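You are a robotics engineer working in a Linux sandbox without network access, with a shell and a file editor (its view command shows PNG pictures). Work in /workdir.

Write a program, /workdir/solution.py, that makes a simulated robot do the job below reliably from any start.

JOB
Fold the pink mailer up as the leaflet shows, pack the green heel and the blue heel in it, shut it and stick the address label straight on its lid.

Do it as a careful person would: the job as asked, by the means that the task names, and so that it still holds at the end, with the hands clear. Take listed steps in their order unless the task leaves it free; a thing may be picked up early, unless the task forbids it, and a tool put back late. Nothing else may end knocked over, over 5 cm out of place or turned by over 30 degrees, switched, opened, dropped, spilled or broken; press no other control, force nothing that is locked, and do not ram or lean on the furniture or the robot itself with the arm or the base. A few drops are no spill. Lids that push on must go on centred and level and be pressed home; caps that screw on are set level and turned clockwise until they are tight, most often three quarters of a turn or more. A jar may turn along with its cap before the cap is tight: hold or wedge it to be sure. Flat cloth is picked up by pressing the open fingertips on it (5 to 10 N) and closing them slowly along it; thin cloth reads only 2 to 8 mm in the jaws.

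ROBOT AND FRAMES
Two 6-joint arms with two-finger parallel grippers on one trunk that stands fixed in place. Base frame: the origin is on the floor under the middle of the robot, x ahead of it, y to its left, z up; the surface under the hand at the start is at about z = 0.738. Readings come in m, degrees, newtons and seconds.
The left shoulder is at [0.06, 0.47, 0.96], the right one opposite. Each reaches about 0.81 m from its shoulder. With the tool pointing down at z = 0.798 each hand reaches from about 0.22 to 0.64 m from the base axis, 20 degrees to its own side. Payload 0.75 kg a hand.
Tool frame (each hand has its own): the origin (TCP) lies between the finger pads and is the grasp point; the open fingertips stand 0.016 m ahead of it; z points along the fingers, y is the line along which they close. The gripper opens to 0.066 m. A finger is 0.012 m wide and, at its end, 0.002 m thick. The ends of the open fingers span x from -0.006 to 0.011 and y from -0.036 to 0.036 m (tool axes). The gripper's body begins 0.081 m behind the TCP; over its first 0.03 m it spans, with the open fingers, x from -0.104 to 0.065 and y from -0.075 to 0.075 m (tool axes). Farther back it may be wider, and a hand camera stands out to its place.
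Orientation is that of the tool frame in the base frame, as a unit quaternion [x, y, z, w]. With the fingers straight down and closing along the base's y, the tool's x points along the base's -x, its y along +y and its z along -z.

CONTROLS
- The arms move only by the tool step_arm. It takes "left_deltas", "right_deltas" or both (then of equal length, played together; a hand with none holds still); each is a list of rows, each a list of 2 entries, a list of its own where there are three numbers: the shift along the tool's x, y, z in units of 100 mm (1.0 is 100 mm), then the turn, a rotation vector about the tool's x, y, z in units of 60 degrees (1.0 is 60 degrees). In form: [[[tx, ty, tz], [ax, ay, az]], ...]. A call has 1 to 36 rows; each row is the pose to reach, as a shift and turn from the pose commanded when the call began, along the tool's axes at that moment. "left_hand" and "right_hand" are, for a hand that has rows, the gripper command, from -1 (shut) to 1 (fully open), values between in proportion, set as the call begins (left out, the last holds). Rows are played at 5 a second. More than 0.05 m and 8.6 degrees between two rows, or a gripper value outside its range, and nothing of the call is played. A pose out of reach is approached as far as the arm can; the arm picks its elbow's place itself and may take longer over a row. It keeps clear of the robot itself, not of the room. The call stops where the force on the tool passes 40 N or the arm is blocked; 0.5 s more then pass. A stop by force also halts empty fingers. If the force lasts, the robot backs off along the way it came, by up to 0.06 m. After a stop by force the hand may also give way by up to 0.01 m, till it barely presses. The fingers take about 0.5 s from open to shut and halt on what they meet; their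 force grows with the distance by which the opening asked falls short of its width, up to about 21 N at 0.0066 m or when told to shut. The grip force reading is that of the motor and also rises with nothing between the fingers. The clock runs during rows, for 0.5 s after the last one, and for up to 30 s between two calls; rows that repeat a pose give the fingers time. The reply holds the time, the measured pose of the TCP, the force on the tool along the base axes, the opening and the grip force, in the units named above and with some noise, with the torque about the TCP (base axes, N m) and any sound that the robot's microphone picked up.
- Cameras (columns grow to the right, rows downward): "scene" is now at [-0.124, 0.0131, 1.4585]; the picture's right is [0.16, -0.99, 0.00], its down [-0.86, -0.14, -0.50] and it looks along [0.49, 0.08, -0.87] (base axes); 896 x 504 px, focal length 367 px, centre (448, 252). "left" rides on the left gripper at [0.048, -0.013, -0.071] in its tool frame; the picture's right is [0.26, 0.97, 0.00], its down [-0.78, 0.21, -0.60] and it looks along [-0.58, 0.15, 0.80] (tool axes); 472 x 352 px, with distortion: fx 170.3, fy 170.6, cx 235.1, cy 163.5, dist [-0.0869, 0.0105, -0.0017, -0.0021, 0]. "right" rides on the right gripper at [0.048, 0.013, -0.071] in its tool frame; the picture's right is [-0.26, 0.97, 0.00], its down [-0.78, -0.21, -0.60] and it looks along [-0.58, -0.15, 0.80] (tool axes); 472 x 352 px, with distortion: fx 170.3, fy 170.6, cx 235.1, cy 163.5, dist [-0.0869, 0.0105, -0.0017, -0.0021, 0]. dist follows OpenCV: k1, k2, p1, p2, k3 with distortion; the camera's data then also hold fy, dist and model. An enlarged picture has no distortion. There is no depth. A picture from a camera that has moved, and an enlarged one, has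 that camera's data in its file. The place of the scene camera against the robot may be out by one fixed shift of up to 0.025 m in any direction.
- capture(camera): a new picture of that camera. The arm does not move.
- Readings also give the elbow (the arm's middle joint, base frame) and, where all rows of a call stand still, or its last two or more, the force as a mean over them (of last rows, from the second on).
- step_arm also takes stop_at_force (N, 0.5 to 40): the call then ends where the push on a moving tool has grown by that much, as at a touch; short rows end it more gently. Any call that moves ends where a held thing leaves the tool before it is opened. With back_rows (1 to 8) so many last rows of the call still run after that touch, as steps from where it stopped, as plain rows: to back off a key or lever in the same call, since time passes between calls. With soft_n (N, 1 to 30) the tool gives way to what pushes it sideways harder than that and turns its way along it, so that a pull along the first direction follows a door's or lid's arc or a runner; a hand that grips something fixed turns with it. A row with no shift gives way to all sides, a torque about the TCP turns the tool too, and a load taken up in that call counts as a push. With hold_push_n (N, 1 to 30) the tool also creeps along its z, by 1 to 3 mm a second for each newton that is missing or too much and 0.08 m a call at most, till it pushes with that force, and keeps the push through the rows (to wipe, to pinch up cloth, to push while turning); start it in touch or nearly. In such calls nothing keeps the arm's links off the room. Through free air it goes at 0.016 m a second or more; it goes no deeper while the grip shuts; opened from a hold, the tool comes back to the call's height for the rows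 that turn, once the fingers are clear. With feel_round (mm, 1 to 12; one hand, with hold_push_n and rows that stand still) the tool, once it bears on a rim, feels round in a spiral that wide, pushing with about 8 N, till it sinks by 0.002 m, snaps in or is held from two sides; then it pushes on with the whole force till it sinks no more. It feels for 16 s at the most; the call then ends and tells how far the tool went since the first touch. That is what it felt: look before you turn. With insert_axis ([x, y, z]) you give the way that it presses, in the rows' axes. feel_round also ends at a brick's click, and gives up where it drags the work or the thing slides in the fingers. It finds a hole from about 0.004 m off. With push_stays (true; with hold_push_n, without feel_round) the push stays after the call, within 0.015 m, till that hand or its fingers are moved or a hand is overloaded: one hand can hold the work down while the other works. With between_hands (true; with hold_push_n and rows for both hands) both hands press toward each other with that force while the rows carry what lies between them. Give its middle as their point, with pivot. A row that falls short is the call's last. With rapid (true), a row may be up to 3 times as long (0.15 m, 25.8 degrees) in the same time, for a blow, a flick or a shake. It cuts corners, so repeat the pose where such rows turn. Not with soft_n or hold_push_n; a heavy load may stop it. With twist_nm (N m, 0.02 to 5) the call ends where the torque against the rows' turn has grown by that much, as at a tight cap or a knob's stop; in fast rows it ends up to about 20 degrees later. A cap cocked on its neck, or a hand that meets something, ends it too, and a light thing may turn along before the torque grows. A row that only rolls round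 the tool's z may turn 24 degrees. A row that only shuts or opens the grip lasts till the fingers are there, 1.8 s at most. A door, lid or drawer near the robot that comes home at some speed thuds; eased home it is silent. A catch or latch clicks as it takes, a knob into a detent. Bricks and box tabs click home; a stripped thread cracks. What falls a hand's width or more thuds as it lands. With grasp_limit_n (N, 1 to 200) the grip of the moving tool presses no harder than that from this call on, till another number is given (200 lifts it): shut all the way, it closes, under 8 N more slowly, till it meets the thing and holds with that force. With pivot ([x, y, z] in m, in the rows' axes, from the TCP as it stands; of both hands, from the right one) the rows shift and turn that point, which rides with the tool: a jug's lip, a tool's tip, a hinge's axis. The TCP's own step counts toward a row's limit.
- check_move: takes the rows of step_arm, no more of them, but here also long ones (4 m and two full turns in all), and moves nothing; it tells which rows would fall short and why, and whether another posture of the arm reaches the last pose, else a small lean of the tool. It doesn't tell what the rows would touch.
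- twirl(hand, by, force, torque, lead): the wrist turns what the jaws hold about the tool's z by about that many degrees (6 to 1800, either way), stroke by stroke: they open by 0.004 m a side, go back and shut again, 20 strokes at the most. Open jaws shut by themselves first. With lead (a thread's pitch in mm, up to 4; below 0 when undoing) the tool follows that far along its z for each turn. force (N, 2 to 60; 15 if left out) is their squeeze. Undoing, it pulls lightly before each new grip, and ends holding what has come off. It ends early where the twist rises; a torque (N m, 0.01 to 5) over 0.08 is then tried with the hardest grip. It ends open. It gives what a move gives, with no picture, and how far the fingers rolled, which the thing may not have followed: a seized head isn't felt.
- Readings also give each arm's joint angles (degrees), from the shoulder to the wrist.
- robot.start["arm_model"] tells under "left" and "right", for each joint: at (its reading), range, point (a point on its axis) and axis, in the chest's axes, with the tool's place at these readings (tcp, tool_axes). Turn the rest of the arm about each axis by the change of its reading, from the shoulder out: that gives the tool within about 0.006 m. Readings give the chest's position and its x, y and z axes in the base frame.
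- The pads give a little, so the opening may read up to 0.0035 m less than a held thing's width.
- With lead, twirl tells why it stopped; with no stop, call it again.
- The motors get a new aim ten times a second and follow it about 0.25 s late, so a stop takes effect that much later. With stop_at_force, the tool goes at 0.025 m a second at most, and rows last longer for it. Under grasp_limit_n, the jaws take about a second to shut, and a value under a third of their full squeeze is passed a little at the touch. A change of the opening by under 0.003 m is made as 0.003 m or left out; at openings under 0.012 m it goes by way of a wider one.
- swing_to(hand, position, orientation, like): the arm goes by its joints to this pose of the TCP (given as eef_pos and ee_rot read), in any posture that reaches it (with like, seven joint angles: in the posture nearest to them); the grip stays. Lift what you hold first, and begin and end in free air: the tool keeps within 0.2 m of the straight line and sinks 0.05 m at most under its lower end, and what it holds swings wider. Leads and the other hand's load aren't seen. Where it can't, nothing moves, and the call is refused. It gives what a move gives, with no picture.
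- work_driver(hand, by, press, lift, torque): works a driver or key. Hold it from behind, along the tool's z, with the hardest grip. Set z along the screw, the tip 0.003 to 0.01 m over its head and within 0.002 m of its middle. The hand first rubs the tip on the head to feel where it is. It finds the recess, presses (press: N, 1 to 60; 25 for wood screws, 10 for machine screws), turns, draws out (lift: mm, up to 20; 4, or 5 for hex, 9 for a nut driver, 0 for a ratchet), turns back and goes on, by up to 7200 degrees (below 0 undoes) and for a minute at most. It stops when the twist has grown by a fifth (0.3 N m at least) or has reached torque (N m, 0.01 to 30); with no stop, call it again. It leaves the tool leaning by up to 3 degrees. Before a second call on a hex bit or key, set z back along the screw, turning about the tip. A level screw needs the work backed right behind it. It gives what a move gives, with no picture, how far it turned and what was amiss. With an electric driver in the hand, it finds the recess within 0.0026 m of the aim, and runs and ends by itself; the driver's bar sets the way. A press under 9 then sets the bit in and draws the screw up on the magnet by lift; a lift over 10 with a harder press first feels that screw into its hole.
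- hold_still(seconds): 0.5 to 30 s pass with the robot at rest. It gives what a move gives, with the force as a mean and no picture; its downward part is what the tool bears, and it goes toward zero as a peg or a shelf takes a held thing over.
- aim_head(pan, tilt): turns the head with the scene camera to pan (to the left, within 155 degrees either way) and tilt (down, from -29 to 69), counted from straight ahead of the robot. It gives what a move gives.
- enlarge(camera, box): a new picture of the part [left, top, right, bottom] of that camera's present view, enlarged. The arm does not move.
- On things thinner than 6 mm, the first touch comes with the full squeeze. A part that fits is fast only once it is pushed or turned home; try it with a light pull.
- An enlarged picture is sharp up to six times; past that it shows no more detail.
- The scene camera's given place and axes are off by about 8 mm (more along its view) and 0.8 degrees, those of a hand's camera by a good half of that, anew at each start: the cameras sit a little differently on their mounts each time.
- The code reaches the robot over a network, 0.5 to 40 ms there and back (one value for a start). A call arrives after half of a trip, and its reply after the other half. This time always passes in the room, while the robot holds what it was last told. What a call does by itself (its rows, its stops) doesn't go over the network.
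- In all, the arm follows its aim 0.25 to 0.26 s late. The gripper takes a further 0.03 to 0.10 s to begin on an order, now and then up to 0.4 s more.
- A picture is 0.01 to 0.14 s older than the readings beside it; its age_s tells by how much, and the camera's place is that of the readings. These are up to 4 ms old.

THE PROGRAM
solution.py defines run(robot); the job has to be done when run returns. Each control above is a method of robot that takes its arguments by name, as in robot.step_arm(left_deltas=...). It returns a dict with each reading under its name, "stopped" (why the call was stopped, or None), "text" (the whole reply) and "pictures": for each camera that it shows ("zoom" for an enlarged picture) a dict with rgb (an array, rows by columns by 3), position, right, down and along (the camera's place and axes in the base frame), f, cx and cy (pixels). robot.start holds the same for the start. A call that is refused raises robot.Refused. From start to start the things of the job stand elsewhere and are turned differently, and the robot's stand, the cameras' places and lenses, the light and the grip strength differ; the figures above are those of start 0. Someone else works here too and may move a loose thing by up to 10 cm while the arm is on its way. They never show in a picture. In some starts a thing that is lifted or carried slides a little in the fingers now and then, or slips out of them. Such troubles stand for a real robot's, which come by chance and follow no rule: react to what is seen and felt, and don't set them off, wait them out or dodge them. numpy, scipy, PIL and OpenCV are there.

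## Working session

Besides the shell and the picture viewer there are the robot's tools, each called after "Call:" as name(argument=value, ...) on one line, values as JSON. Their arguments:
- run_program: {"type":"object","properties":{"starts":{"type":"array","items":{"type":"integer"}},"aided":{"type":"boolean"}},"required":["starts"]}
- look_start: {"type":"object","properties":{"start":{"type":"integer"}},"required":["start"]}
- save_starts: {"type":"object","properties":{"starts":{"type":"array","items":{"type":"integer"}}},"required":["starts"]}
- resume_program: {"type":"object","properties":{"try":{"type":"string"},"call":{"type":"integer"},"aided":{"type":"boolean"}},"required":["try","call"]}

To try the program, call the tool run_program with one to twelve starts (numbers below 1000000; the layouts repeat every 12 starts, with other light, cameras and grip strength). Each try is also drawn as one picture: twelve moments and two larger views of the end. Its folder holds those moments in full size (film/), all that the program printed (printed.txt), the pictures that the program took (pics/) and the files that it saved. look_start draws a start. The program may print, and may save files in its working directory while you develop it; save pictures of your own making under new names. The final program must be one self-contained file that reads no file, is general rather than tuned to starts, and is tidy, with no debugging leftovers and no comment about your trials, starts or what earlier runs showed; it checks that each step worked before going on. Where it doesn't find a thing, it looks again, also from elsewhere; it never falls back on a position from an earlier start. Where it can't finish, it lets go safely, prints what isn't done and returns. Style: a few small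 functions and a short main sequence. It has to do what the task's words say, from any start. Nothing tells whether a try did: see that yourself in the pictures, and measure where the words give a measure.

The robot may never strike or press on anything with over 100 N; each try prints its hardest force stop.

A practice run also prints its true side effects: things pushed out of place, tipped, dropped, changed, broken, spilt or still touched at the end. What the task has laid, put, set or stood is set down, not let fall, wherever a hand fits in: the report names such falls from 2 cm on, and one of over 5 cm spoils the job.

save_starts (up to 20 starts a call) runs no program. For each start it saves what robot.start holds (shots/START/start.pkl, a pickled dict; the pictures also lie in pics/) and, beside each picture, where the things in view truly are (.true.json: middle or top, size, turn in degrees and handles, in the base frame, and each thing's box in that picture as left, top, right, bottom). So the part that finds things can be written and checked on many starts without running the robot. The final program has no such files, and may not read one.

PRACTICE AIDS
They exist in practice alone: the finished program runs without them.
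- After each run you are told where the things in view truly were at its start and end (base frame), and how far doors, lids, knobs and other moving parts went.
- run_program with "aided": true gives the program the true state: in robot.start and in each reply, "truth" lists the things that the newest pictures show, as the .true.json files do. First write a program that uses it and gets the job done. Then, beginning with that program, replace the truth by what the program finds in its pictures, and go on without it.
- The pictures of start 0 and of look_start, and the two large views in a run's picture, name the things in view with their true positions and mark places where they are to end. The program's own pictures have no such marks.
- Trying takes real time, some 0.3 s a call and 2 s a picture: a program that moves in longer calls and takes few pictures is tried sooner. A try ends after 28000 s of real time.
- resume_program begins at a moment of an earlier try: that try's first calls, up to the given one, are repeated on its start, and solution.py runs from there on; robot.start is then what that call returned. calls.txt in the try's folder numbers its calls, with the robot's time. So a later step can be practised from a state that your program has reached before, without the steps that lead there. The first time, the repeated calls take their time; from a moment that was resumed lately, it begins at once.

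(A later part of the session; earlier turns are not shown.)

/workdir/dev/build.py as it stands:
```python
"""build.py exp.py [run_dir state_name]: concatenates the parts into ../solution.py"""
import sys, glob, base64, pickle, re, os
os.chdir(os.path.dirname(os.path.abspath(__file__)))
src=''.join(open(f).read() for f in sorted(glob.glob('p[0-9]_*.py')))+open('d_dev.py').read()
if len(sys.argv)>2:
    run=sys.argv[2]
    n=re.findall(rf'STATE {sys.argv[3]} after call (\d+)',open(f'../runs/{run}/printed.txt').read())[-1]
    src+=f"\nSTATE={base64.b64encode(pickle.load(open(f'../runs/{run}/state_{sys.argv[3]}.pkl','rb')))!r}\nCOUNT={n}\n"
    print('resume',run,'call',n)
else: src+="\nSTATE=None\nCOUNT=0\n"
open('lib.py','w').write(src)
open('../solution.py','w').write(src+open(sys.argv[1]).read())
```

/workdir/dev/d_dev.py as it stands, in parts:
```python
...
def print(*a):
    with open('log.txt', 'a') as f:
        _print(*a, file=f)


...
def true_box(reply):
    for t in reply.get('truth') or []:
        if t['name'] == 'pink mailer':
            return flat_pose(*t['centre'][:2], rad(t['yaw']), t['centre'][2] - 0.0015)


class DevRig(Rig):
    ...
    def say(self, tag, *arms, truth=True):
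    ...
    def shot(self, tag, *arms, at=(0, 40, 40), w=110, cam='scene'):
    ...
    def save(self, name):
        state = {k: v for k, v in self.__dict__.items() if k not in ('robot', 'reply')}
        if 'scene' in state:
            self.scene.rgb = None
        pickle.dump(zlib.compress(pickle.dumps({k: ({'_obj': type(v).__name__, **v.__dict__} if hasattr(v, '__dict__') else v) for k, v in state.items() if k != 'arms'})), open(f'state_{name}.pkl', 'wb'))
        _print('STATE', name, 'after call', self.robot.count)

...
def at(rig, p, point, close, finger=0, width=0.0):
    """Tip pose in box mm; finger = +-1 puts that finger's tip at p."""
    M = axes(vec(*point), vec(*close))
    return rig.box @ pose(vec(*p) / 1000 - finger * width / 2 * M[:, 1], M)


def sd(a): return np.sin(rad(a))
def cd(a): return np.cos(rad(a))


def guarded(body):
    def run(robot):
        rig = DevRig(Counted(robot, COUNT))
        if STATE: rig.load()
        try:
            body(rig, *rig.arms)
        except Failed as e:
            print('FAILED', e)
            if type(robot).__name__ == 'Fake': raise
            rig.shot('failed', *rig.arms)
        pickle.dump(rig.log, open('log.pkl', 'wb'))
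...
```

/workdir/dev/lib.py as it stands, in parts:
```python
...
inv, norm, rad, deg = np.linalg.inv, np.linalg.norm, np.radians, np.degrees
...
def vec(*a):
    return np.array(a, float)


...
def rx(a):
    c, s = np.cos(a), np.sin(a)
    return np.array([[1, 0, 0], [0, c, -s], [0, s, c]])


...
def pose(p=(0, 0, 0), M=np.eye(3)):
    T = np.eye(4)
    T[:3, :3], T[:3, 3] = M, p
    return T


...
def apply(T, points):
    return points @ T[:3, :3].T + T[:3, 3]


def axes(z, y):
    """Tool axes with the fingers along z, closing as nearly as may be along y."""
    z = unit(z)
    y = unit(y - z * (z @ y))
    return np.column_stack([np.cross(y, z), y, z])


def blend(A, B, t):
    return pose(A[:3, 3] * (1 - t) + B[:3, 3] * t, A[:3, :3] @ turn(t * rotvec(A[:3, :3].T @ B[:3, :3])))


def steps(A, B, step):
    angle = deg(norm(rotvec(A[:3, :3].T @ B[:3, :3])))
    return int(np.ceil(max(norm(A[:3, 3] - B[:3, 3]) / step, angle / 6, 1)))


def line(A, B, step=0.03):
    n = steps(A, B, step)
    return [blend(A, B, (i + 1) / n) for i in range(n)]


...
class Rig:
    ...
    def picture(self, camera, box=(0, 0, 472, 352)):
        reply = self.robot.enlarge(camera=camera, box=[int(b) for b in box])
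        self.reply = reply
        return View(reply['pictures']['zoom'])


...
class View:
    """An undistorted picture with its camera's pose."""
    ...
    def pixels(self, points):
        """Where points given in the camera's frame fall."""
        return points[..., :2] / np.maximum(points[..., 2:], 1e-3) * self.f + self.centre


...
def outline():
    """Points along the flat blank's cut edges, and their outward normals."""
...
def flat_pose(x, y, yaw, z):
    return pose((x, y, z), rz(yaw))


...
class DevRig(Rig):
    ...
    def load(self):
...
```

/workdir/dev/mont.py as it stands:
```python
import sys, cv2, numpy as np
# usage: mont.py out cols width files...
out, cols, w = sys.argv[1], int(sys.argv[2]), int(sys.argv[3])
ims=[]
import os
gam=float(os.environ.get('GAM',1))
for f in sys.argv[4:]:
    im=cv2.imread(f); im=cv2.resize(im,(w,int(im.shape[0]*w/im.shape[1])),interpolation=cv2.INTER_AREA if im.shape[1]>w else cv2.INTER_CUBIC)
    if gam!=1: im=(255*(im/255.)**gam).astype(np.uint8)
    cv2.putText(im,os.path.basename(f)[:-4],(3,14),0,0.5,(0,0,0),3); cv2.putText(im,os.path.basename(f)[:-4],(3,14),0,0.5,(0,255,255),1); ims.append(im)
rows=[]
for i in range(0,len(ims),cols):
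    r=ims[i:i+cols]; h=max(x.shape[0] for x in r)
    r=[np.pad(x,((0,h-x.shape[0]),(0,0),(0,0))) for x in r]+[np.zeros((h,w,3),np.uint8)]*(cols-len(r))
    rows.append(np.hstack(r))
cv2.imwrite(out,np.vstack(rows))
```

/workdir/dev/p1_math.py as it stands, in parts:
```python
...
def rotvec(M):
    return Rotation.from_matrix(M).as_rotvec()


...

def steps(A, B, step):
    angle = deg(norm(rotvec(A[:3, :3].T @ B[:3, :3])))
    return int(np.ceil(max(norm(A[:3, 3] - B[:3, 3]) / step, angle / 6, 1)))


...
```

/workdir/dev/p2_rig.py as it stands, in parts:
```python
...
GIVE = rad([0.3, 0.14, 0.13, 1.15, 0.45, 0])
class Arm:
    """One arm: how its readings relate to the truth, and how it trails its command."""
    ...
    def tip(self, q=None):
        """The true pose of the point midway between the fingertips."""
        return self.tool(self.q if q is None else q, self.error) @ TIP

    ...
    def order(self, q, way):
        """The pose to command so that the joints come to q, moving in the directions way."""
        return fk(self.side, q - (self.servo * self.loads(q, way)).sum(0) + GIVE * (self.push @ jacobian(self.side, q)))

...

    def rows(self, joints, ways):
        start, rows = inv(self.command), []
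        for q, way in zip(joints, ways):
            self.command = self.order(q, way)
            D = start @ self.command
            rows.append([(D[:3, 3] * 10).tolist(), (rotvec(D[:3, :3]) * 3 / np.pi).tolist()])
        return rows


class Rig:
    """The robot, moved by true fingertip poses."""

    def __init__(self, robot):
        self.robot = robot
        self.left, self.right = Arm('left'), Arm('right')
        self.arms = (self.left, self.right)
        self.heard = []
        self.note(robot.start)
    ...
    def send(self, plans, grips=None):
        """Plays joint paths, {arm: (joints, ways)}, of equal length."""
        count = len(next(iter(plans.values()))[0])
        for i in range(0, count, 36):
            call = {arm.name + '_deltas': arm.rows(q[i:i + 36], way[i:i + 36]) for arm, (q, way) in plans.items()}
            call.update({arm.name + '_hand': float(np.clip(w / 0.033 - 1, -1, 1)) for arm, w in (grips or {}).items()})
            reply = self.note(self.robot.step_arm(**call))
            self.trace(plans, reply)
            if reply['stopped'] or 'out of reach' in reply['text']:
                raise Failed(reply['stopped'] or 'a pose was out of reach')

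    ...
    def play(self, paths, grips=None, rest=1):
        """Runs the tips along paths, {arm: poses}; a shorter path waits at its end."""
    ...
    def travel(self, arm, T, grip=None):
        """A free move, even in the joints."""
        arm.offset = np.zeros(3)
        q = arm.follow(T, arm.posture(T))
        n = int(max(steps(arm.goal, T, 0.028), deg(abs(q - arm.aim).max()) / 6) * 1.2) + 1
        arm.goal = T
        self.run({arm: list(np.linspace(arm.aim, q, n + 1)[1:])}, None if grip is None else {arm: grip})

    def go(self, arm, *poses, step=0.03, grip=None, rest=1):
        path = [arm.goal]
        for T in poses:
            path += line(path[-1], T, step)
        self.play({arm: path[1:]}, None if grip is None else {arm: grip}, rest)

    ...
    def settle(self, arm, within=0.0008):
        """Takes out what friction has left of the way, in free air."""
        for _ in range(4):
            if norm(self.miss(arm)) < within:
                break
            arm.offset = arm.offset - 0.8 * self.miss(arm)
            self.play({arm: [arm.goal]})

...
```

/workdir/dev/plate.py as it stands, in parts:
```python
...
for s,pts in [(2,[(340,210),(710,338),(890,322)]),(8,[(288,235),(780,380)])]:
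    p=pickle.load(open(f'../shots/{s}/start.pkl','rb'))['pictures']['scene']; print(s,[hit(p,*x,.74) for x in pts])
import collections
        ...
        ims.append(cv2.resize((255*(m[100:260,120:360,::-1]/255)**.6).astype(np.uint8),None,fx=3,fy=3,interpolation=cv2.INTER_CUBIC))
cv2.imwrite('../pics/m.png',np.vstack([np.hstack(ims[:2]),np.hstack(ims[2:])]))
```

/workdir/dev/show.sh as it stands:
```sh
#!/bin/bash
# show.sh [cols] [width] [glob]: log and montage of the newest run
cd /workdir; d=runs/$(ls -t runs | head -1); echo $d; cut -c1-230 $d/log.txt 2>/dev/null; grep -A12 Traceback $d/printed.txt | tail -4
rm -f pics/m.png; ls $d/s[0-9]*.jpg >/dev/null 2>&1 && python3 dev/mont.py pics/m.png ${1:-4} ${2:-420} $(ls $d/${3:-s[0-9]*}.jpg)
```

```bash
cd /workdir && dev/show.sh 3 420
```

```text
runs/017_start3
touch | l at [30.5 -0.   3.5] miss [ 0.5 -0.   0.5] F [0.9 1.9 1.6] w0.0 |  box [0.337, 0.037, 0.745] -104.0 t0
hold4 | l at [30.6  0.1  3.2] miss [0.6 0.1 0.2] F [-2.2 -1.8 13.4] w0.0 |  box [0.337, 0.037, 0.745] -104.0 t0
hold8 | l at [30.6  0.1  3.2] miss [0.6 0.1 0.2] F [ 2.6  5.1 13.5] w0.0 |  box [0.337, 0.037, 0.745] -104.0 t0
hold12 | l at [30.6  0.1  3.3] miss [0.6 0.1 0.3] F [ 1.1  2.2 14.9] w0.0 |  box [0.337, 0.037, 0.745] -104.0 t0
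above | r at [185.6  -0.5  11. ] miss [ 0.1 -0.5  0.2] F [-1.9  0.7  0.9] w66.0 |  box [0.337, 0.037, 0.745] -104.0 t0
down [219.6  -0.9   0.8] | r at [187.   -1.    6.3] miss [ 1.5 -1.   0.3] F [ 2.3 -1.4  8. ] w66.0 |  box [0.337, 0.037, 0.745] -104.0 t0
in [216.5   0.1   0.7] | r at [183.9   0.2   6.1] miss [ 2.4  0.2 -0.1] F [ 6.6 -1.6  4. ] w66.0 |  box [0.337, 0.037, 0.745] -104.0 t0
push [215.    0.2   0.9] | r at [182.5   0.3   6.4] miss [1.  0.3 0.1] F [ 8.4 -0.9  5. ] w66.0 |  box [0.337, 0.037, 0.745] -104.0 t0
arc6 [214.8   0.6   3.2] | r at [182.3   0.6   8.8] miss [ 1.1  0.6 -3.5] F [ 4.9  0.9 -4.3] w66.0 | ro1 box [0.337, 0.037, 0.745] -104.0 t0
arc14 [214.5   0.4  11.1] | r at [182.    0.4  16.7] miss [ 2.2  0.4 -3.5] F [ 6.3  0.8 -3.8] w66.0 | ro2 rt2 ri2 box [0.337, 0.037, 0.745] -104.0 t0
arc22 [212.9   0.5  19.6] | r at [180.4   0.4  25. ] miss [ 3.1  0.4 -3. ] F [ 8.3  0.3 -2.8] w66.0 | ro2 rt6 ri6 box [0.337, 0.037, 0.745] -104.0 t0
arc30 [209.8   0.6  27. ] | r at [177.2   0.7  32.5] miss [ 3.5  0.7 -2.8] F [ 7.6 -1.1 -2.7] w66.0 | rt12 ri12 box [0.337, 0.037, 0.745] -104.0 t0
arc38 [206.6   0.6  32.9] | r at [174.1   0.7  38.3] miss [ 4.9  0.7 -3.6] F [ 9.7 -0.3 -1.4] w66.0 | rt15 ri16 box [0.337, 0.037, 0.745] -104.0 t0
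arc46 [200.5   0.5  41.1] | r at [168.    0.6  46.6] miss [ 4.2  0.6 -1.4] F [ 8.6 -1.3  0.3] w66.0 | rt15 ri26 box [0.338, 0.038, 0.745] -104.0 t0
arc54 [193.9   0.5  47.5] | r at [161.3   0.7  52.8] miss [ 3.7  0.7 -0.4] F [13.5 -2.7  8.3] w66.0 | rt10 ri39 box [0.338, 0.038, 0.745] -104.0 t0
arc62 [185.3   0.4  53.1] | r at [152.8   0.5  58.5] miss [2.  0.5 1. ] F [11.2 -3.3  8.2] w66.0 | rt7 ri53 box [0.338, 0.038, 0.745] -104.0 t0
arc70 [175.6   0.4  57.5] | r at [143.1   0.4  63.2] miss [-0.2  0.4  2.5] F [ 9.4 -2.9 10.2] w66.0 | rt4 ri66 box [0.338, 0.038, 0.745] -104.0 t0
arc78 [167.7   0.4  59.9] | r at [135.2   0.4  65.7] miss [-0.3  0.4  2.7] F [ 7.7 -1.4  9.1] w66.0 | rt4 ri75 box [0.338, 0.038, 0.745] -104.0 t0
top | r at [135.2   0.4  65.7] miss [-0.3  0.4  2.7] F [ 7.7 -1.4  9.1] w66.0 | rt4 ri75 box [0.338, 0.038, 0.745] -104.0 t0
free | r at [197.9  -0.6  85.1] miss [ 0.3 -0.6 -0.6] F [-5.2  2.4 -0.9] w66.0 | ri35 box [0.338, 0.038, 0.745] -104.0 t0
wait | ri35 box [0.338, 0.038, 0.745] -104.0 t0
wait | ri35 box [0.338, 0.038, 0.745] -104.0 t0
```

```bash
cd /workdir/dev
cat > e8.py <<'EOF'

@guarded
def run(rig, L, R):
    e = 55
    sp = lambda x, z, e=e: at(rig, (x, 0, z), (-cd(e), 0, -sd(e)), (-1, 0, 0))
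    arc = lambda a, r, c=155: (c + r * cd(a) + 3.5 * sd(a), 1.5 + r * sd(a) - 2 * cd(a))
    rig.go(R, sp(225, 70), sp(215, 25), grip=0); rig.shot('start', R, at=(150,0,30), w=60)
    last = 35
    for top in (70, 90, 110, 130, 150, 168):
        rig.go(R, *[sp(*arc(a, 48)) for a in np.arange(last - 5, top + 1, 5)], step=0.01); rig.say(f'to{top}', R)
        last = top - 60
        last = max(last, 35)
        rig.go(R, *[sp(*arc(a, 48)) for a in np.arange(top, last - 10, -5)], step=0.01); rig.shot(f'back{top}', R, at=(150,0,30), w=60)
    rig.save('c')
EOF
python3 build.py e8.py 017_start3 b && python3 dry.py
```

```text
resume 017_start3 call 73
STATE c after call 93
dry ok, s 46.0
```

Call:
resume_program(try="017_start3", call=73, aided=true)

```text
start 3: the program ran to its end; ended at 165 s after 20 calls; force stops 0; side effects: sp box is still touched; sp box right inner is still touched; picture: runs/018_start3/film.png
truly, at the start (base frame, m): pink mailer middle [0.337, 0.037, 0.745], turned -104.0 degrees; green heel middle [0.36, 0.385, 0.753], turned -7.0 degrees; pink mailer inside top [0.341, 0.036, 0.747], turned -104.0 degrees; blue heel middle [0.531, 0.244, 0.753], turned 15.0 degrees; address label middle [0.428, -0.192, 0.819], turned -121.0 degrees; pink mailer right outer wall middle [0.308, -0.078, 0.745], turned to -0.0 degrees (shut 90.0, open 0.0); pink mailer right back ear middle [0.391, -0.089, 0.745], turned to 0.0 degrees (shut 90.0, open 0.0); pink mailer right wall top middle [0.3, -0.111, 0.745], turned to 0.0 degrees (shut 90.0, open 0.0); pink mailer back wall middle [0.419, 0.016, 0.745], turned to -0.0 degrees (shut 90.0, open 0.0); pink mailer right inner wall middle [0.292, -0.143, 0.745], turned to 0.0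 degrees (shut 90.0, open 0.0); pink mailer right front ear middle [0.23, -0.048, 0.745], turned to -0.0 degrees (shut 90.0, open 0.0); pink mailer right lid wing middle [0.476, -0.101, 0.745], turned to 0.0 degrees (shut 90.0, open 0.0); pink mailer front wall middle [0.256, 0.058, 0.745], turned to 0.0 degrees (shut 90.0, open 0.0); pink mailer lid middle [0.5, -0.004, 0.745], turned to -0.0 degrees (shut 90.0, open 0.0); label feeder middle [0.469, -0.217, 0.781], turned -121.0 degrees; pink mailer left back ear middle [0.445, 0.122, 0.745], turned to 0.0 degrees (shut 90.0, open 0.0)
truly, at the end (base frame, m): pink mailer middle [0.338, 0.038, 0.745], turned -104.0 degrees; green heel middle [0.36, 0.385, 0.753], turned -7.0 degrees; pink mailer inside top [0.342, 0.037, 0.747], turned -104.0 degrees; blue heel middle [0.531, 0.244, 0.753], turned 15.0 degrees; address label middle [0.428, -0.192, 0.819], turned -121.0 degrees; pink mailer right inner wall middle [0.301, -0.108, 0.776], turned to 98.2 degrees (shut 90.0, open 0.0); pink mailer right wall top middle [0.3, -0.11, 0.746], turned to 2.8 degrees (shut 90.0, open 0.0); pink mailer right outer wall middle [0.308, -0.077, 0.746], turned to 0.4 degrees (shut 90.0, open 0.0); pink mailer back wall middle [0.42, 0.017, 0.745], turned to 0.0 degrees (shut 90.0, open 0.0); pink mailer front wall middle [0.256, 0.059, 0.745], turned to 0.0 degrees (shut 90.0, open 0.0); pink mailer right back ear middle [0.392, -0.088, 0.745], turned to 0.0 degrees (shut 90.0, open 0.0); pink mailer right front ear middle [0.23, -0.047, 0.745], turned to 0.0 degrees (shut 90.0, open 0.0); pink mailer left outer wall middle [0.367, 0.153, 0.745], turned to 0.0 degrees (shut 90.0, open 0.0); pink mailer left back ear middle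 [0.445, 0.123, 0.745], turned to 0.0 degrees (shut 90.0, open 0.0); pink mailer left front ear middle [0.284, 0.164, 0.745], turned to 0.0 degrees (shut 90.0, open 0.0); pink mailer lid middle [0.5, -0.003, 0.745], turned to -0.0 degrees (shut 90.0, open 0.0)
truly, parts that move: pink mailer right outer wall turns from 90 (shut) to 0 (open) degrees: -0 at the start, -0 to 7 on the way, 0.4 at the end; pink mailer right back ear turns from 90 (shut) to 0 (open) degrees: 0 at the start, 0 to 0 on the way, 0 at the end; pink mailer right wall top turns from 90 (shut) to 0 (open) degrees: 0 at the start, 0 to 14.7 on the way, 2.8 at the end; pink mailer back wall turns from 90 (shut) to 0 (open) degrees: -0 at the start, -0 to -0 on the way, 0 at the end; pink mailer right inner wall turns from 90 (shut) to 0 (open) degrees: 0 at the start, 0 to 154.7 on the way, 98.2 at the end; pink mailer right front ear turns from 90 (shut) to 0 (open) degrees: -0 at the start, -0 to -0 on the way, 0 at the end; pink mailer right lid wing turns from 90 (shut) to 0 (open) degrees: 0 at the start, 0 to 0 on the way, 0 at the end; pink mailer front wall turns from 90 (shut) to 0 (open) degrees: 0 at the start, 0 to 0 on the way, 0 at the end
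STATE c after call 93
```

```bash
cd /workdir && dev/show.sh 4 400
```

```text
runs/018_start3
start | r at [214.4  -0.5  24.4] miss [-0.6 -0.5 -0.6] F [ 3.9 -1.9  2.9] w0.0 | ri35 box [0.338, 0.038, 0.745] -104.0 t0
to70 | r at [175.    1.1  46. ] miss [0.3 1.1 0.1] F [ 1.7  0.1 -1.4] w0.0 | ro2 rt7 ri61 box [0.338, 0.038, 0.745] -104.0 t0
back70 | r at [199.6  -0.2  23. ] miss [ 1.2 -0.2 -0.7] F [-1.2 -0.2  2.6] w0.0 | rt2 ri38 box [0.338, 0.038, 0.745] -104.0 t0
to90 | r at [159.5   0.5  48.1] miss [ 1.   0.5 -1.4] F [ 5.7 -1.5  2.9] w0.0 | ro6 rt10 ri71 box [0.338, 0.038, 0.745] -104.0 t0
back90 | r at [200.   -0.1  22.7] miss [ 1.7 -0.1 -1.1] F [-1.8  0.6  2.9] w0.0 | ro1 rt1 ri36 box [0.338, 0.038, 0.745] -104.0 t0
to110 | r at [142.2   0.8  46.1] miss [ 0.3  0.8 -1.2] F [ 6.7 -2.2  2.8] w0.0 | ro7 rt11 ri95 box [0.338, 0.038, 0.745] -104.0 t0
back110 | r at [192.7  -0.7  32.7] miss [ 1.3 -0.7 -1.4] F [-0.9 -0.2  1.6] w0.0 | ro1 rt1 ri47 box [0.338, 0.038, 0.745] -104.0 t0
to130 | r at [126.9   1.   38.7] miss [ 0.   1.  -0.9] F [ 5.7 -2.4  3.5] w0.0 | ro7 rt10 ri121 box [0.338, 0.038, 0.745] -104.0 t0
back130 | r at [178.5  -1.4  44.4] miss [ 0.1 -1.4  0.2] F [-3.4  2.3 -4.6] w0.0 | ro1 rt2 ri63 box [0.338, 0.038, 0.745] -104.0 t0
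to150 | r at [115.2   1.1  26.8] miss [-0.   1.1 -0.4] F [ 4.8 -1.5  4.7] w0.0 | ro2 rt9 ri143 box [0.338, 0.038, 0.745] -104.0 t0
back150 | r at [163.8  -0.   48.4] miss [ 1.1 -0.  -0.7] F [-4.   2.3 -3.2] w0.0 | rt2 ri81 box [0.338, 0.038, 0.745] -104.0 t0
to168 | r at [109.5   1.   15.9] miss [-0.1  1.   0. ] F [ 5.6 -1.3  4.4] w0.0 | rt12 ri155 box [0.338, 0.038, 0.745] -104.0 t0
back168 | r at [148.8  -0.6  47.9] miss [ 1.2 -0.6 -0.9] F [-4.1  1.7 -3.1] w0.0 | rt3 ri98 box [0.338, 0.038, 0.745] -104.0 t0
```

View /workdir/pics/m.png

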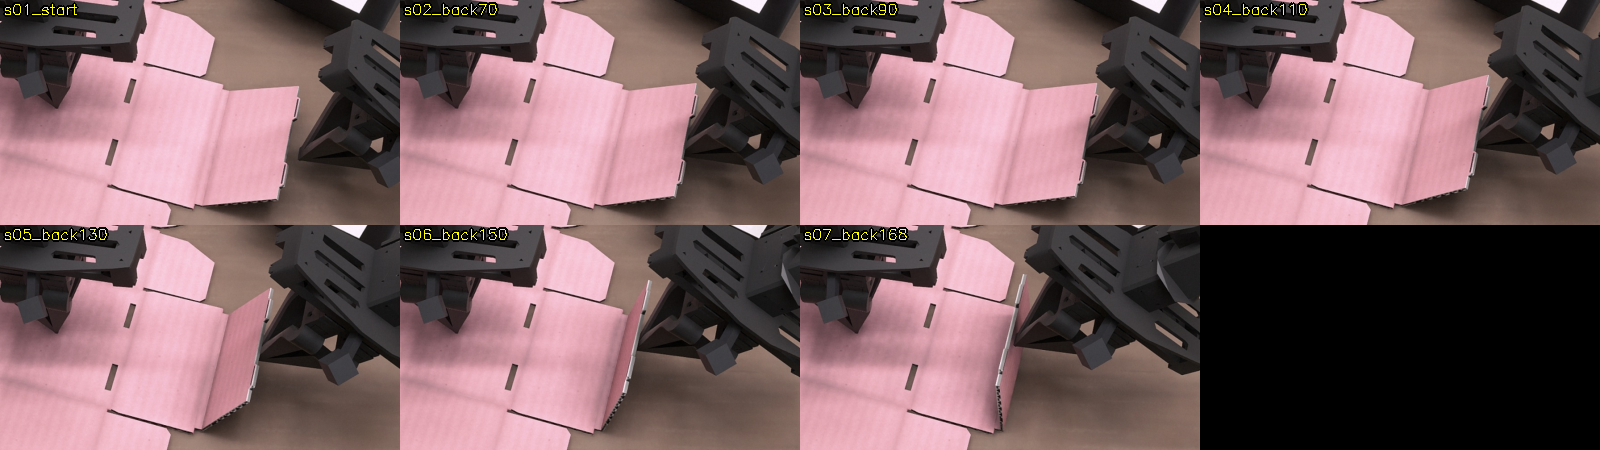

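```bash
cd /workdir
cat dev/rect.py; cat > dev/lay.py <<'EOF'
import pickle, json, numpy as np, cv2
from lib import *
ims=[]
for s in range(12):
    st=pickle.load(open(f'../shots/{s}/start.pkl','rb')); v=View(st['pictures']['scene'])
    th={t['name']:t for t in json.load(open(f'../shots/{s}/pics/000_scene.true.json'))['things']}
    z=th['pink mailer']['centre'][2]
    X,Y=np.meshgrid(np.arange(0.72,0.12,-0.002),np.arange(0.6,-0.4,-0.002),indexing='ij')
    u=v.pixels(apply(inv(v.camera),np.stack([X,Y,X*0+z],-1))).astype(np.float32)
    im=cv2.remap(v.rgb,u[...,0],u[...,1],cv2.INTER_LINEAR)[...,::-1].astype(np.uint8).copy()
    px=lambda p:(int((0.6-p[1])/0.002),int((0.72-p[0])/0.002))
    B=flat_pose(0.33,0.04,rad(-90),0)
    for p in apply(B,outline()[0]): cv2.circle(im,px(p),0,(0,255,255),-1)
    f=th.get('label feeder')
    if f:
        F=flat_pose(*f['centre'][:2],rad(f['yaw']),0); cv2.polylines(im,[np.array([px(p) for p in apply(F,np.array([[.06,.059,0],[-.06,.059,0],[-.06,-.059,0],[.06,-.059,0]]))])],True,(0,0,255))
    cv2.putText(im,str(s),(5,20),0,0.7,(0,255,255),2); ims.append(im)
cv2.imwrite('../pics/m.png',np.vstack([np.hstack(ims[i:i+3]) for i in range(0,12,3)]))
EOF
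cd dev && python3 lay.py
```

```text
import cv2, json, numpy as np
im=cv2.imread('runs/002_start0/pics/011_zoom.png'); p=json.load(open('runs/002_start0/pics/011_zoom.json'))
# hand-picked: crease ends / corners (top face) -> homography
y=np.radians(-66.3); c=np.array([0.304,0.075,0.741])
Rm=np.array([[np.cos(y),-np.sin(y),0],[np.sin(y),np.cos(y),0],[0,0,1]])
s=3.0
X,Y=np.meshgrid((np.arange(1500)-750)/s,(900-np.arange(1320))/s)
P=np.stack([X,Y,0*X],-1)/1000@Rm.T+c
d=P-np.array(p['position']); z=d@p['along']
u=p['cx']+p['f']*(d@p['right'])/z; v=p['cy']+p['f']*(d@p['down'])/z
o=cv2.remap(im,u.astype(np.float32),v.astype(np.float32),cv2.INTER_CUBIC)
for k in range(-240,241,20):
    cv2.line(o,(int(750+k*s),0),(int(750+k*s),1320),(0,255,0) if k%100==0 else (90,130,90),1); cv2.putText(o,str(k),(int(750+k*s)+2,12),0,0.4,(0,255,255),1)
for k in range(-140,301,20):
    cv2.line(o,(0,int(900-k*s)),(1500,int(900-k*s)),(0,255,0) if k%100==0 else (90,130,90),1); cv2.putText(o,str(k),(2,int(900-k*s)-2),0,0.4,(0,255,255),1)
cv2.imwrite('pics/m.png',o)
```

View /workdir/pics/m.png

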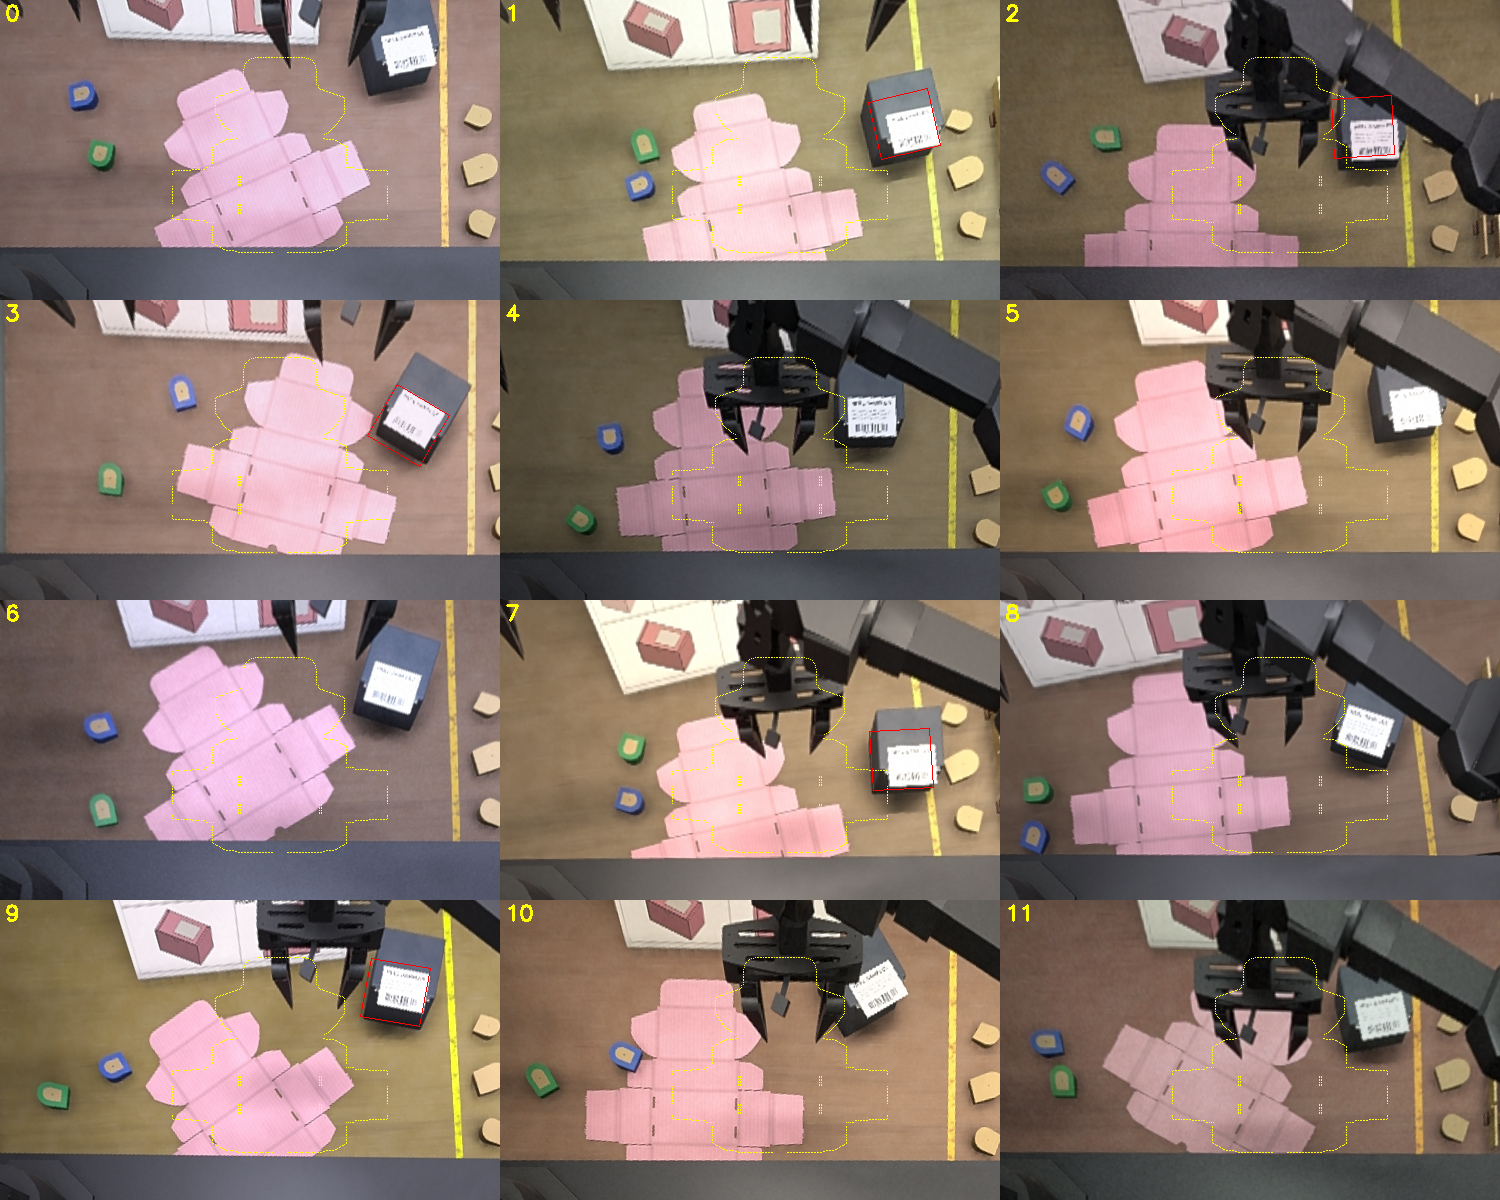

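```bash
cd /workdir/dev
cat > x_common.py <<'EOF'

def Bv(rig, *v): return rig.box[:3, :3] @ vec(*v)
def tipof(rig, A, finger=0): return apply(inv(rig.box) @ A.tip(), vec(0, finger * A.width / 2, 0)) * 1000
def up(T, mm): return pose((0, 0, mm / 1000)) @ T
def retrue(rig):
    b = true_box(rig.reply)
    if b is None: print('# no truth'); return
    b[2, 3] = rig.box[2, 3]; rig.box = b
def home(arm):
    return pose((0.30, -0.40 * arm.side, 1.0), axes(vec(0, 0, -1), vec(0, 1, 0)))

def press(rig, A, T, force, grip=0, high=90):
    rig.travel(A, up(T, high), grip=grip); rig.go(A, up(T, 6)); rig.settle(A)
    rig.go(A, T, step=0.003, rest=0)
    A.push = vec(0, 0, -force); rig.go(A, T, rest=1)

def lift_off(rig, A, mm=90):
    A.push = np.zeros(3); rig.go(A, A.goal, rest=0); rig.go(A, up(A.goal, mm))

def drag(rig, spots, target, force=5):
    for A, T in spots.items(): press(rig, A, T, force)
    n = steps(rig.box, target, 0.008) + 2
    rig.play({A: [pose(apply(blend(rig.box, target, (i + 1) / n) @ inv(rig.box), T[:3, 3]), T[:3, :3]) for i in range(n)] for A, T in spots.items()})
    rig.say('dragged', *spots)
    for A in spots: A.push = np.zeros(3)
    rig.play({A: line(A.goal, up(A.goal, 90)) for A in spots})
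    rig.box = target
EOF
sed -i "s/+open('d_dev.py').read()/+open('d_dev.py').read()+open('x_common.py').read()/" build.py
cat > e9.py <<'EOF'

@guarded
def run(rig, L, R):
    D = (0, 0, -1)
    drag(rig, {L: at(rig, (-120, 20, 3), D, (-1, 0, 0)), R: at(rig, (120, 20, 3), D, (-1, 0, 0))}, flat_pose(0.28, 0.085, rad(-90), rig.box[2, 3]))
    rig.shot('dragged', w=130); retrue(rig)
    rig.travel(L, home(L))
    press(rig, R, at(rig, (0, -15, 3), (-0.25, 0, -1), (0, 1, 0)), 12); rig.say('hold', R)
    rig.save('a')
    n = vec(-.34, .94, 0); e = 80
    sp = lambda p: at(rig, p, -n * cd(e) - vec(0, 0, sd(e)), n, 1, 0.066)
    P = vec(-100, 204.7, 0.4)
    rig.travel(L, sp(P + 4 * n + (0, 0, 90)), grip=0.066); rig.go(L, sp(P + 4 * n + (0, 0, 5))); rig.settle(L)
    rig.go(L, sp(P + 4 * n), step=0.002); rig.say(f'down {tipof(rig, L, 1)}', L)
    rig.go(L, sp(P), step=0.002)
    L.push = -3.5 * Bv(rig, *n); rig.go(L, sp(P), rest=2); rig.shot(f'push', L, at=(0, 120, 50)); print(tipof(rig, L, 1))
    for a in (4, 10, 20, 30, 45, 60, 75, 85):
        M = rx(rad(a)); c = vec(0, 54, 1.5)
        L.push = -3.5 * Bv(rig, *(M @ n))
        rig.go(L, sp(c + M @ (P - c)), step=0.005)
        (rig.shot if a in (20, 60, 85) else lambda *a, **k: rig.say(*a))(f'arc{a}', L, at=(0, 120, 70))
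    rig.save('b')
    L.push = np.zeros(3)
    rig.go(L, up(L.goal, 10), pose(Bv(rig, -.07, 0, .02)) @ L.goal); rig.shot('free', at=(0, 120, 70))
    rig.save('c')
EOF
python3 build.py e9.py 005_start3 cal && python3 dry.py
```

```text
resume 005_start3 call 42
# no truth
STATE a after call 58
STATE b after call 75
STATE c after call 77
dry ok, s 57.4
```

Call:
resume_program(try="005_start3", call=42, aided=true)

```text
start 3: the program crashed; ended at 95 s after 18 calls; force stops 0; side effects: sp box right side is still touched; sp box left side is still touched; picture: runs/019_start3/film.png
truly, at the start (base frame, m): pink mailer middle [0.337, 0.037, 0.745], turned -104.0 degrees; green heel middle [0.36, 0.385, 0.753], turned -7.0 degrees; pink mailer inside top [0.341, 0.036, 0.747], turned -104.0 degrees; blue heel middle [0.531, 0.244, 0.753], turned 15.0 degrees; address label middle [0.428, -0.192, 0.819], turned -121.0 degrees; pink mailer right outer wall middle [0.308, -0.078, 0.745], turned to -0.0 degrees (shut 90.0, open 0.0); pink mailer right back ear middle [0.391, -0.089, 0.745], turned to 0.0 degrees (shut 90.0, open 0.0); pink mailer right wall top middle [0.3, -0.111, 0.745], turned to 0.0 degrees (shut 90.0, open 0.0); pink mailer back wall middle [0.419, 0.016, 0.745], turned to -0.0 degrees (shut 90.0, open 0.0); pink mailer right inner wall middle [0.292, -0.143, 0.745], turned to 0.0 degrees (shut 90.0, open 0.0); pink mailer right front ear middle [0.23, -0.048, 0.745], turned to -0.0 degrees (shut 90.0, open 0.0); pink mailer right lid wing middle [0.476, -0.101, 0.745], turned to 0.0 degrees (shut 90.0, open 0.0); pink mailer front wall middle [0.256, 0.058, 0.745], turned to 0.0 degrees (shut 90.0, open 0.0);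 pink mailer lid middle [0.5, -0.004, 0.745], turned to -0.0 degrees (shut 90.0, open 0.0); label feeder middle [0.469, -0.217, 0.781], turned -121.0 degrees; pink mailer left back ear middle [0.445, 0.122, 0.745], turned to 0.0 degrees (shut 90.0, open 0.0)
truly, at the end (base frame, m): pink mailer middle [0.301, 0.076, 0.745], turned -97.0 degrees; green heel middle [0.36, 0.385, 0.753], turned -7.0 degrees; pink mailer inside top [0.305, 0.075, 0.747], turned -97.0 degrees; blue heel middle [0.531, 0.244, 0.753], turned 15.0 degrees; address label middle [0.428, -0.192, 0.819], turned -121.0 degrees; pink mailer left outer wall middle [0.315, 0.194, 0.745], turned to -0.0 degrees (shut 90.0, open 0.0); pink mailer right outer wall middle [0.287, -0.043, 0.745], turned to -0.0 degrees (shut 90.0, open 0.0); pink mailer left wall top middle [0.319, 0.227, 0.745], turned to 0.1 degrees (shut 90.0, open 0.0); pink mailer right wall top middle [0.283, -0.076, 0.745], turned to 0.0 degrees (shut 90.0, open 0.0); pink mailer left inner wall middle [0.323, 0.26, 0.745], turned to -0.0 degrees (shut 90.0, open 0.0); pink mailer right back ear middle [0.371, -0.042, 0.745], turned to 0.0 degrees (shut 90.0, open 0.0); pink mailer left front ear middle [0.231, 0.193, 0.745], turned to 0.0 degrees (shut 90.0, open 0.0); pink mailer right inner wall middle [0.279, -0.109, 0.745], turned to 0.0 degrees (shut 90.0, open 0.0); pink mailer left back ear middle [0.396, 0.174, 0.745], turned to 0.0 degrees (shut 90.0, open 0.0); pink mailer right front ear middle [0.205, -0.022, 0.745], turned to 0.0 degrees (shut 90.0, open 0.0); pink mailer back wall middle [0.385, 0.065, 0.745], turned to -0.0 degrees (shut 90.0, open 0.0)
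truly, parts that move: pink mailer right outer wall turns from 90 (shut) to 0 (open) degrees: -0 at the start, -0 to -0 on the way, -0 at the end; pink mailer right back ear turns from 90 (shut) to 0 (open) degrees: 0 at the start, 0 to 0 on the way, 0 at the end; pink mailer right wall top turns from 90 (shut) to 0 (open) degrees: 0 at the start, 0 to 0 on the way, 0 at the end; pink mailer back wall turns from 90 (shut) to 0 (open) degrees: -0 at the start, -0 to -0 on the way, -0 at the end; pink mailer right inner wall turns from 90 (shut) to 0 (open) degrees: 0 at the start, 0 to 0 on the way, 0 at the end; pink mailer right front ear turns from 90 (shut) to 0 (open) degrees: -0 at the start, -0 to -0 on the way, 0 at the end; pink mailer right lid wing turns from 90 (shut) to 0 (open) degrees: 0 at the start, 0 to 0 on the way, 0 at the end; pink mailer front wall turns from 90 (shut) to 0 (open) degrees: 0 at the start, 0 to 0 on the way, 0 at the end
Traceback (most recent call last):
  File "solution.py", line 510, in run
    body(rig, *rig.arms)
    ~~~~^^^^^^^^^^^^^^^^
  File "solution.py", line 551, in run
    drag(rig, {L: at(rig, (-120, 20, 3), D, (-1, 0, 0)), R: at(rig, (120, 20, 3), D, (-1, 0, 0))}, flat_pose(0.28, 0.085, rad(-90), rig.box[2, 3]))
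    ~~~~^^^^^^^^^^^^^^^^^^^^^^^^^^^^^^^^^^^^^^^^^^^^^^^^^^^^^^^^^^^^^^^^^^^^^^^^^^^^^^^^^^^^^^^^^^^^^^^^^^^^^^^^^^^^^^^^^^^^^^^^^^^^^^^^^^^^^^^^^^^
  File "solution.py", line 542, in drag
    rig.play({A: line(A.goal, up(A.goal, 90)) for A in spots})
    ~~~~~~~~^^^^^^^^^^^^^^^^^^^^^^^^^^^^^^^^^^^^^^^^^^^^^^^^^^
  File "solution.py", line 261, in play
    self.run({arm: route[1:] for arm, route in routes.items()}, grips, rest)
    ~~~~~~~~^^^^^^^^^^^^^^^^^^^^^^^^^^^^^^^^^^^^^^^^^^^^^^^^^^^^^^^^^^^^^^^^
  File "solution.py", line 271, in run
    self.send(plans, grips)
    ~~~~~~~~~^^^^^^^^^^^^^^
  File "solution.py", line 242, in send
    reply = self.note(self.robot.step_arm(**call))
                      ~~~~~~~~~~~~~~~~~~~^^^^^^^^
  File "solution.py", line 491, in call
    return f(**kw)
Refused: row 1 steps farther than a row can; nothing moved
```

```bash
cd /workdir && dev/show.sh 3 480
```

```text
runs/019_start3
dragged | l at [-153.7  -77.5    3.1] miss [0.6 2.4 0.1] F [ 2.   6.5 -0.7] w0.0 | r at [ 78.5 -18.    3.4] miss [0.5 1.6 0.4] F [7.4 0.2 4. ] w0.0 |  box [0.301, 0.076, 0.745] -97.0 t0
    drag(rig, {L: at(rig, (-120, 20, 3), D, (-1, 0, 0)), R: at(rig, (120, 20, 3), D, (-1, 0, 0))}, flat_pose(0.28, 0.085, rad(-90), rig.box[2, 3]))
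    ~~~~^^^^^^^^^^^^^^^^^^^^^^^^^^^^^^^^^^^^^^^^^^^^^^^^^^^^^^^^^^^^^^^^^^^^^^^^^^^^^^^^^^^^^^^^^^^^^^^^^^^^^^^^^^^^^^^^^^^^^^^^^^^^^^^^^^^^^^^^^^^
  File "solution.py", line 542, in drag
    rig.play({A: line(A.goal, up(A.goal, 90)) for A in spots})
```

View /workdir/pics/m.png

```text
The path /workdir/pics/m.png does not exist. Please provide a valid path.
```

```bash
cd /workdir/dev && python3 - <<'EOF'
s=open('p2_rig.py').read()
a=s.index("    def rows(self, joints, ways):"); b=s.index("class Rig:")
s=s[:a]+'''    def rows(self, commands):
        moves = [inv(self.command) @ T for T in commands]
        self.command = commands[-1]
        return [[(D[:3, 3] * 10).tolist(), (rotvec(D[:3, :3]) * 3 / np.pi).tolist()] for D in moves]


'''+s[b:]
a=s.index("        count = len(next(iter(plans"); b=s.index("            call.update({arm.name + '_hand'")
s=s[:a]+'''        orders = {arm: [arm.command] for arm in plans}
        for row in zip(*([arm.order(*step) for step in zip(*plan)] for arm, plan in plans.items())):
            n = max(steps(done[-1], T, 0.045, 8) for done, T in zip(orders.values(), row))
            for done, T in zip(orders.values(), row):
                done += [blend(done[-1], T, (i + 1) / n) for i in range(n)]
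        for i in range(1, len(done), 36):
            call = {arm.name + '_deltas': arm.rows(done[i:i + 36]) for arm, done in orders.items()}
'''+s[b:]
open('p2_rig.py','w').write(s)
s=open('p1_math.py').read()
s=s.replace("def steps(A, B, step):","def steps(A, B, step, degrees=6):").replace("angle / 6, 1","angle / degrees, 1")
open('p1_math.py','w').write(s)
s=open('d_dev.py').read()
s=s.replace("""        except Failed as e:""","""        except (Failed, robot.Refused) as e:""")
open('d_dev.py','w').write(s)
EOF
sed -i 's/target, force=5/target, force=10/' x_common.py; python3 build.py e9.py 005_start3 cal && python3 dry.py
```

```text
resume 005_start3 call 42
# no truth
STATE a after call 58
STATE b after call 75
STATE c after call 77
dry ok, s 57.6
```

Call:
resume_program(try="005_start3", call=42, aided=true)

```text
start 3: the program ran to its end; ended at 132 s after 40 calls; force stops 0; side effects: sp box is still touched; picture: runs/020_start3/film.png
truly, at the start (base frame, m): pink mailer middle [0.337, 0.037, 0.745], turned -104.0 degrees; green heel middle [0.36, 0.385, 0.753], turned -7.0 degrees; pink mailer inside top [0.341, 0.036, 0.747], turned -104.0 degrees; blue heel middle [0.531, 0.244, 0.753], turned 15.0 degrees; address label middle [0.428, -0.192, 0.819], turned -121.0 degrees; pink mailer right outer wall middle [0.308, -0.078, 0.745], turned to -0.0 degrees (shut 90.0, open 0.0); pink mailer right back ear middle [0.391, -0.089, 0.745], turned to 0.0 degrees (shut 90.0, open 0.0); pink mailer right wall top middle [0.3, -0.111, 0.745], turned to 0.0 degrees (shut 90.0, open 0.0); pink mailer back wall middle [0.419, 0.016, 0.745], turned to -0.0 degrees (shut 90.0, open 0.0); pink mailer right inner wall middle [0.292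, -0.143, 0.745], turned to 0.0 degrees (shut 90.0, open 0.0); pink mailer right front ear middle [0.23, -0.048, 0.745], turned to -0.0 degrees (shut 90.0, open 0.0); pink mailer right lid wing middle [0.476, -0.101, 0.745], turned to 0.0 degrees (shut 90.0, open 0.0); pink mailer front wall middle [0.256, 0.058, 0.745], turned to 0.0 degrees (shut 90.0, open 0.0); pink mailer lid middle [0.5, -0.004, 0.745], turned to -0.0 degrees (shut 90.0, open 0.0); label feeder middle [0.469, -0.217, 0.781], turned -121.0 degrees; pink mailer left back ear middle [0.445, 0.122, 0.745], turned to 0.0 degrees (shut 90.0, open 0.0)
truly, at the end (base frame, m): pink mailer middle [0.298, 0.083, 0.745], turned -96.0 degrees; green heel middle [0.36, 0.385, 0.753], turned -7.0 degrees; pink mailer inside top [0.302, 0.083, 0.747], turned -96.0 degrees; blue heel middle [0.531, 0.244, 0.753], turned 15.0 degrees; address label middle [0.428, -0.192, 0.819], turned -121.0 degrees; pink mailer front wall middle [0.214, 0.092, 0.745], turned to 0.1 degrees (shut 90.0, open 0.0); pink mailer back wall middle [0.382, 0.074, 0.746], turned to 0.4 degrees (shut 90.0, open 0.0); pink mailer right outer wall middle [0.285, -0.035, 0.745], turned to 0.0 degrees (shut 90.0, open 0.0); pink mailer right front ear middle [0.204, -0.016, 0.745], turned to 0.0 degrees (shut 90.0, open 0.0); pink mailer left outer wall middle [0.31, 0.201, 0.745], turned to 0.2 degrees (shut 90.0, open 0.0); pink mailer left front ear middle [0.227, 0.2, 0.745], turned to 0.0 degrees (shut 90.0, open 0.0); pink mailer right back ear middle [0.369, -0.034, 0.745], turned to 0.0 degrees (shut 90.0, open 0.0); pink mailer right wall top middle [0.282, -0.069, 0.745], turned to 0.1 degrees (shut 90.0, open 0.0); pink mailer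 left back ear middle [0.392, 0.182, 0.745], turned to 0.0 degrees (shut 90.0, open 0.0); pink mailer left wall top middle [0.314, 0.235, 0.746], turned to 0.1 degrees (shut 90.0, open 0.0); pink mailer right inner wall middle [0.278, -0.102, 0.745], turned to -0.0 degrees (shut 90.0, open 0.0)
truly, parts that move: pink mailer right outer wall turns from 90 (shut) to 0 (open) degrees: -0 at the start, -0 to -0 on the way, 0 at the end; pink mailer right back ear turns from 90 (shut) to 0 (open) degrees: 0 at the start, 0 to 0 on the way, 0 at the end; pink mailer right wall top turns from 90 (shut) to 0 (open) degrees: 0 at the start, 0 to 0.1 on the way, 0.1 at the end; pink mailer back wall turns from 90 (shut) to 0 (open) degrees: -0 at the start, -0 to 6.1 on the way, 0.4 at the end; pink mailer right inner wall turns from 90 (shut) to 0 (open) degrees: 0 at the start, 0 to 0 on the way, -0 at the end; pink mailer right front ear turns from 90 (shut) to 0 (open) degrees: -0 at the start, -0 to -0 on the way, 0 at the end; pink mailer right lid wing turns from 90 (shut) to 0 (open) degrees: 0 at the start, 0 to 0 on the way, 0 at the end; pink mailer front wall turns from 90 (shut) to 0 (open) degrees: 0 at the start, 0 to 0.1 on the way, 0.1 at the end
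STATE a after call 59
STATE b after call 80
STATE c after call 82
```

```bash
cd /workdir && dev/show.sh 3 480
```

```text
runs/020_start3
dragged | l at [-155.3  -79.     3.1] miss [-1.   0.9  0.1] F [3.2 6.4 0.9] w0.0 | r at [ 80.4 -14.3   3.2] miss [2.4 5.4 0.2] F [9.  1.1 8.9] w0.0 |  box [0.299, 0.083, 0.745] -96.0 t0
dragged |  box [0.299, 0.083, 0.745] -96.0 t0
hold | r at [  0.4 -15.2   4.4] miss [ 0.4 -0.2  1.4] F [-2.3  1.2 12. ] w0.0 |  box [0.299, 0.083, 0.745] -96.0 t0
down [-100.2  212.7    5.7] | l at [-89.1 182.2  11.2] miss [1.2 4.3 5. ] F [ 0.3 -0.1  2.8] w65.8 |  box [0.299, 0.083, 0.745] -96.0 t0
push | l at [-90.  174.9   6.8] miss [-1.1  0.8  0.7] F [ 3.2 15.1 -3.3] w66.0 |  box [0.299, 0.083, 0.745] -96.0 t0
[-101.2  205.4    1.2]
arc4 | l at [-90.9 173.2  15.7] miss [-1.9 -0.7 -0.9] F [-0.1  9.5 -3.5] w66.0 | B2 L1 lw2 box [0.298, 0.083, 0.745] -96.0 t0
arc10 | l at [-90.8 171.4  31.4] miss [-1.9 -0.7 -0.9] F [ 1.7 11.  -3.4] w66.0 | B6 L4 lw4 box [0.298, 0.083, 0.745] -96.0 t0
arc20 | l at [-85.8 161.1  55.6] miss [ 3.1 -4.4 -2.1] F [ 5.4 10.1 -2.1] w65.8 | lw1 box [0.298, 0.083, 0.745] -96.0 t0
arc30 | l at [-86.1 150.2  79.5] miss [ 2.9 -4.3 -2.1] F [ 5.2  8.6 -1.8] w65.8 | lw1 box [0.298, 0.083, 0.745] -96.0 t0
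arc45 | l at [-86.4 127.5 110.9] miss [ 2.6 -3.3 -2.1] F [ 4.7  7.3 -1.1] w65.8 | lw1 box [0.298, 0.083, 0.745] -96.0 t0
arc60 | l at [-86.4  97.6 135.8] miss [ 2.5 -2.2 -1.4] F [ 2.7  3.1 -2.4] w65.8 | lw1 box [0.298, 0.083, 0.745] -96.0 t0
arc75 | l at [-87.4  62.4 150.5] miss [ 1.6 -1.1 -2. ] F [5.2 6.2 0.4] w65.8 |  box [0.298, 0.083, 0.745] -96.0 t0
arc85 | l at [-88.2  36.4 156.4] miss [ 0.7 -1.3 -0.9] F [ 4.2  6.3 -0.1] w65.8 |  box [0.298, 0.083, 0.745] -96.0 t0
free |  box [0.298, 0.083, 0.745] -96.0 t0
```

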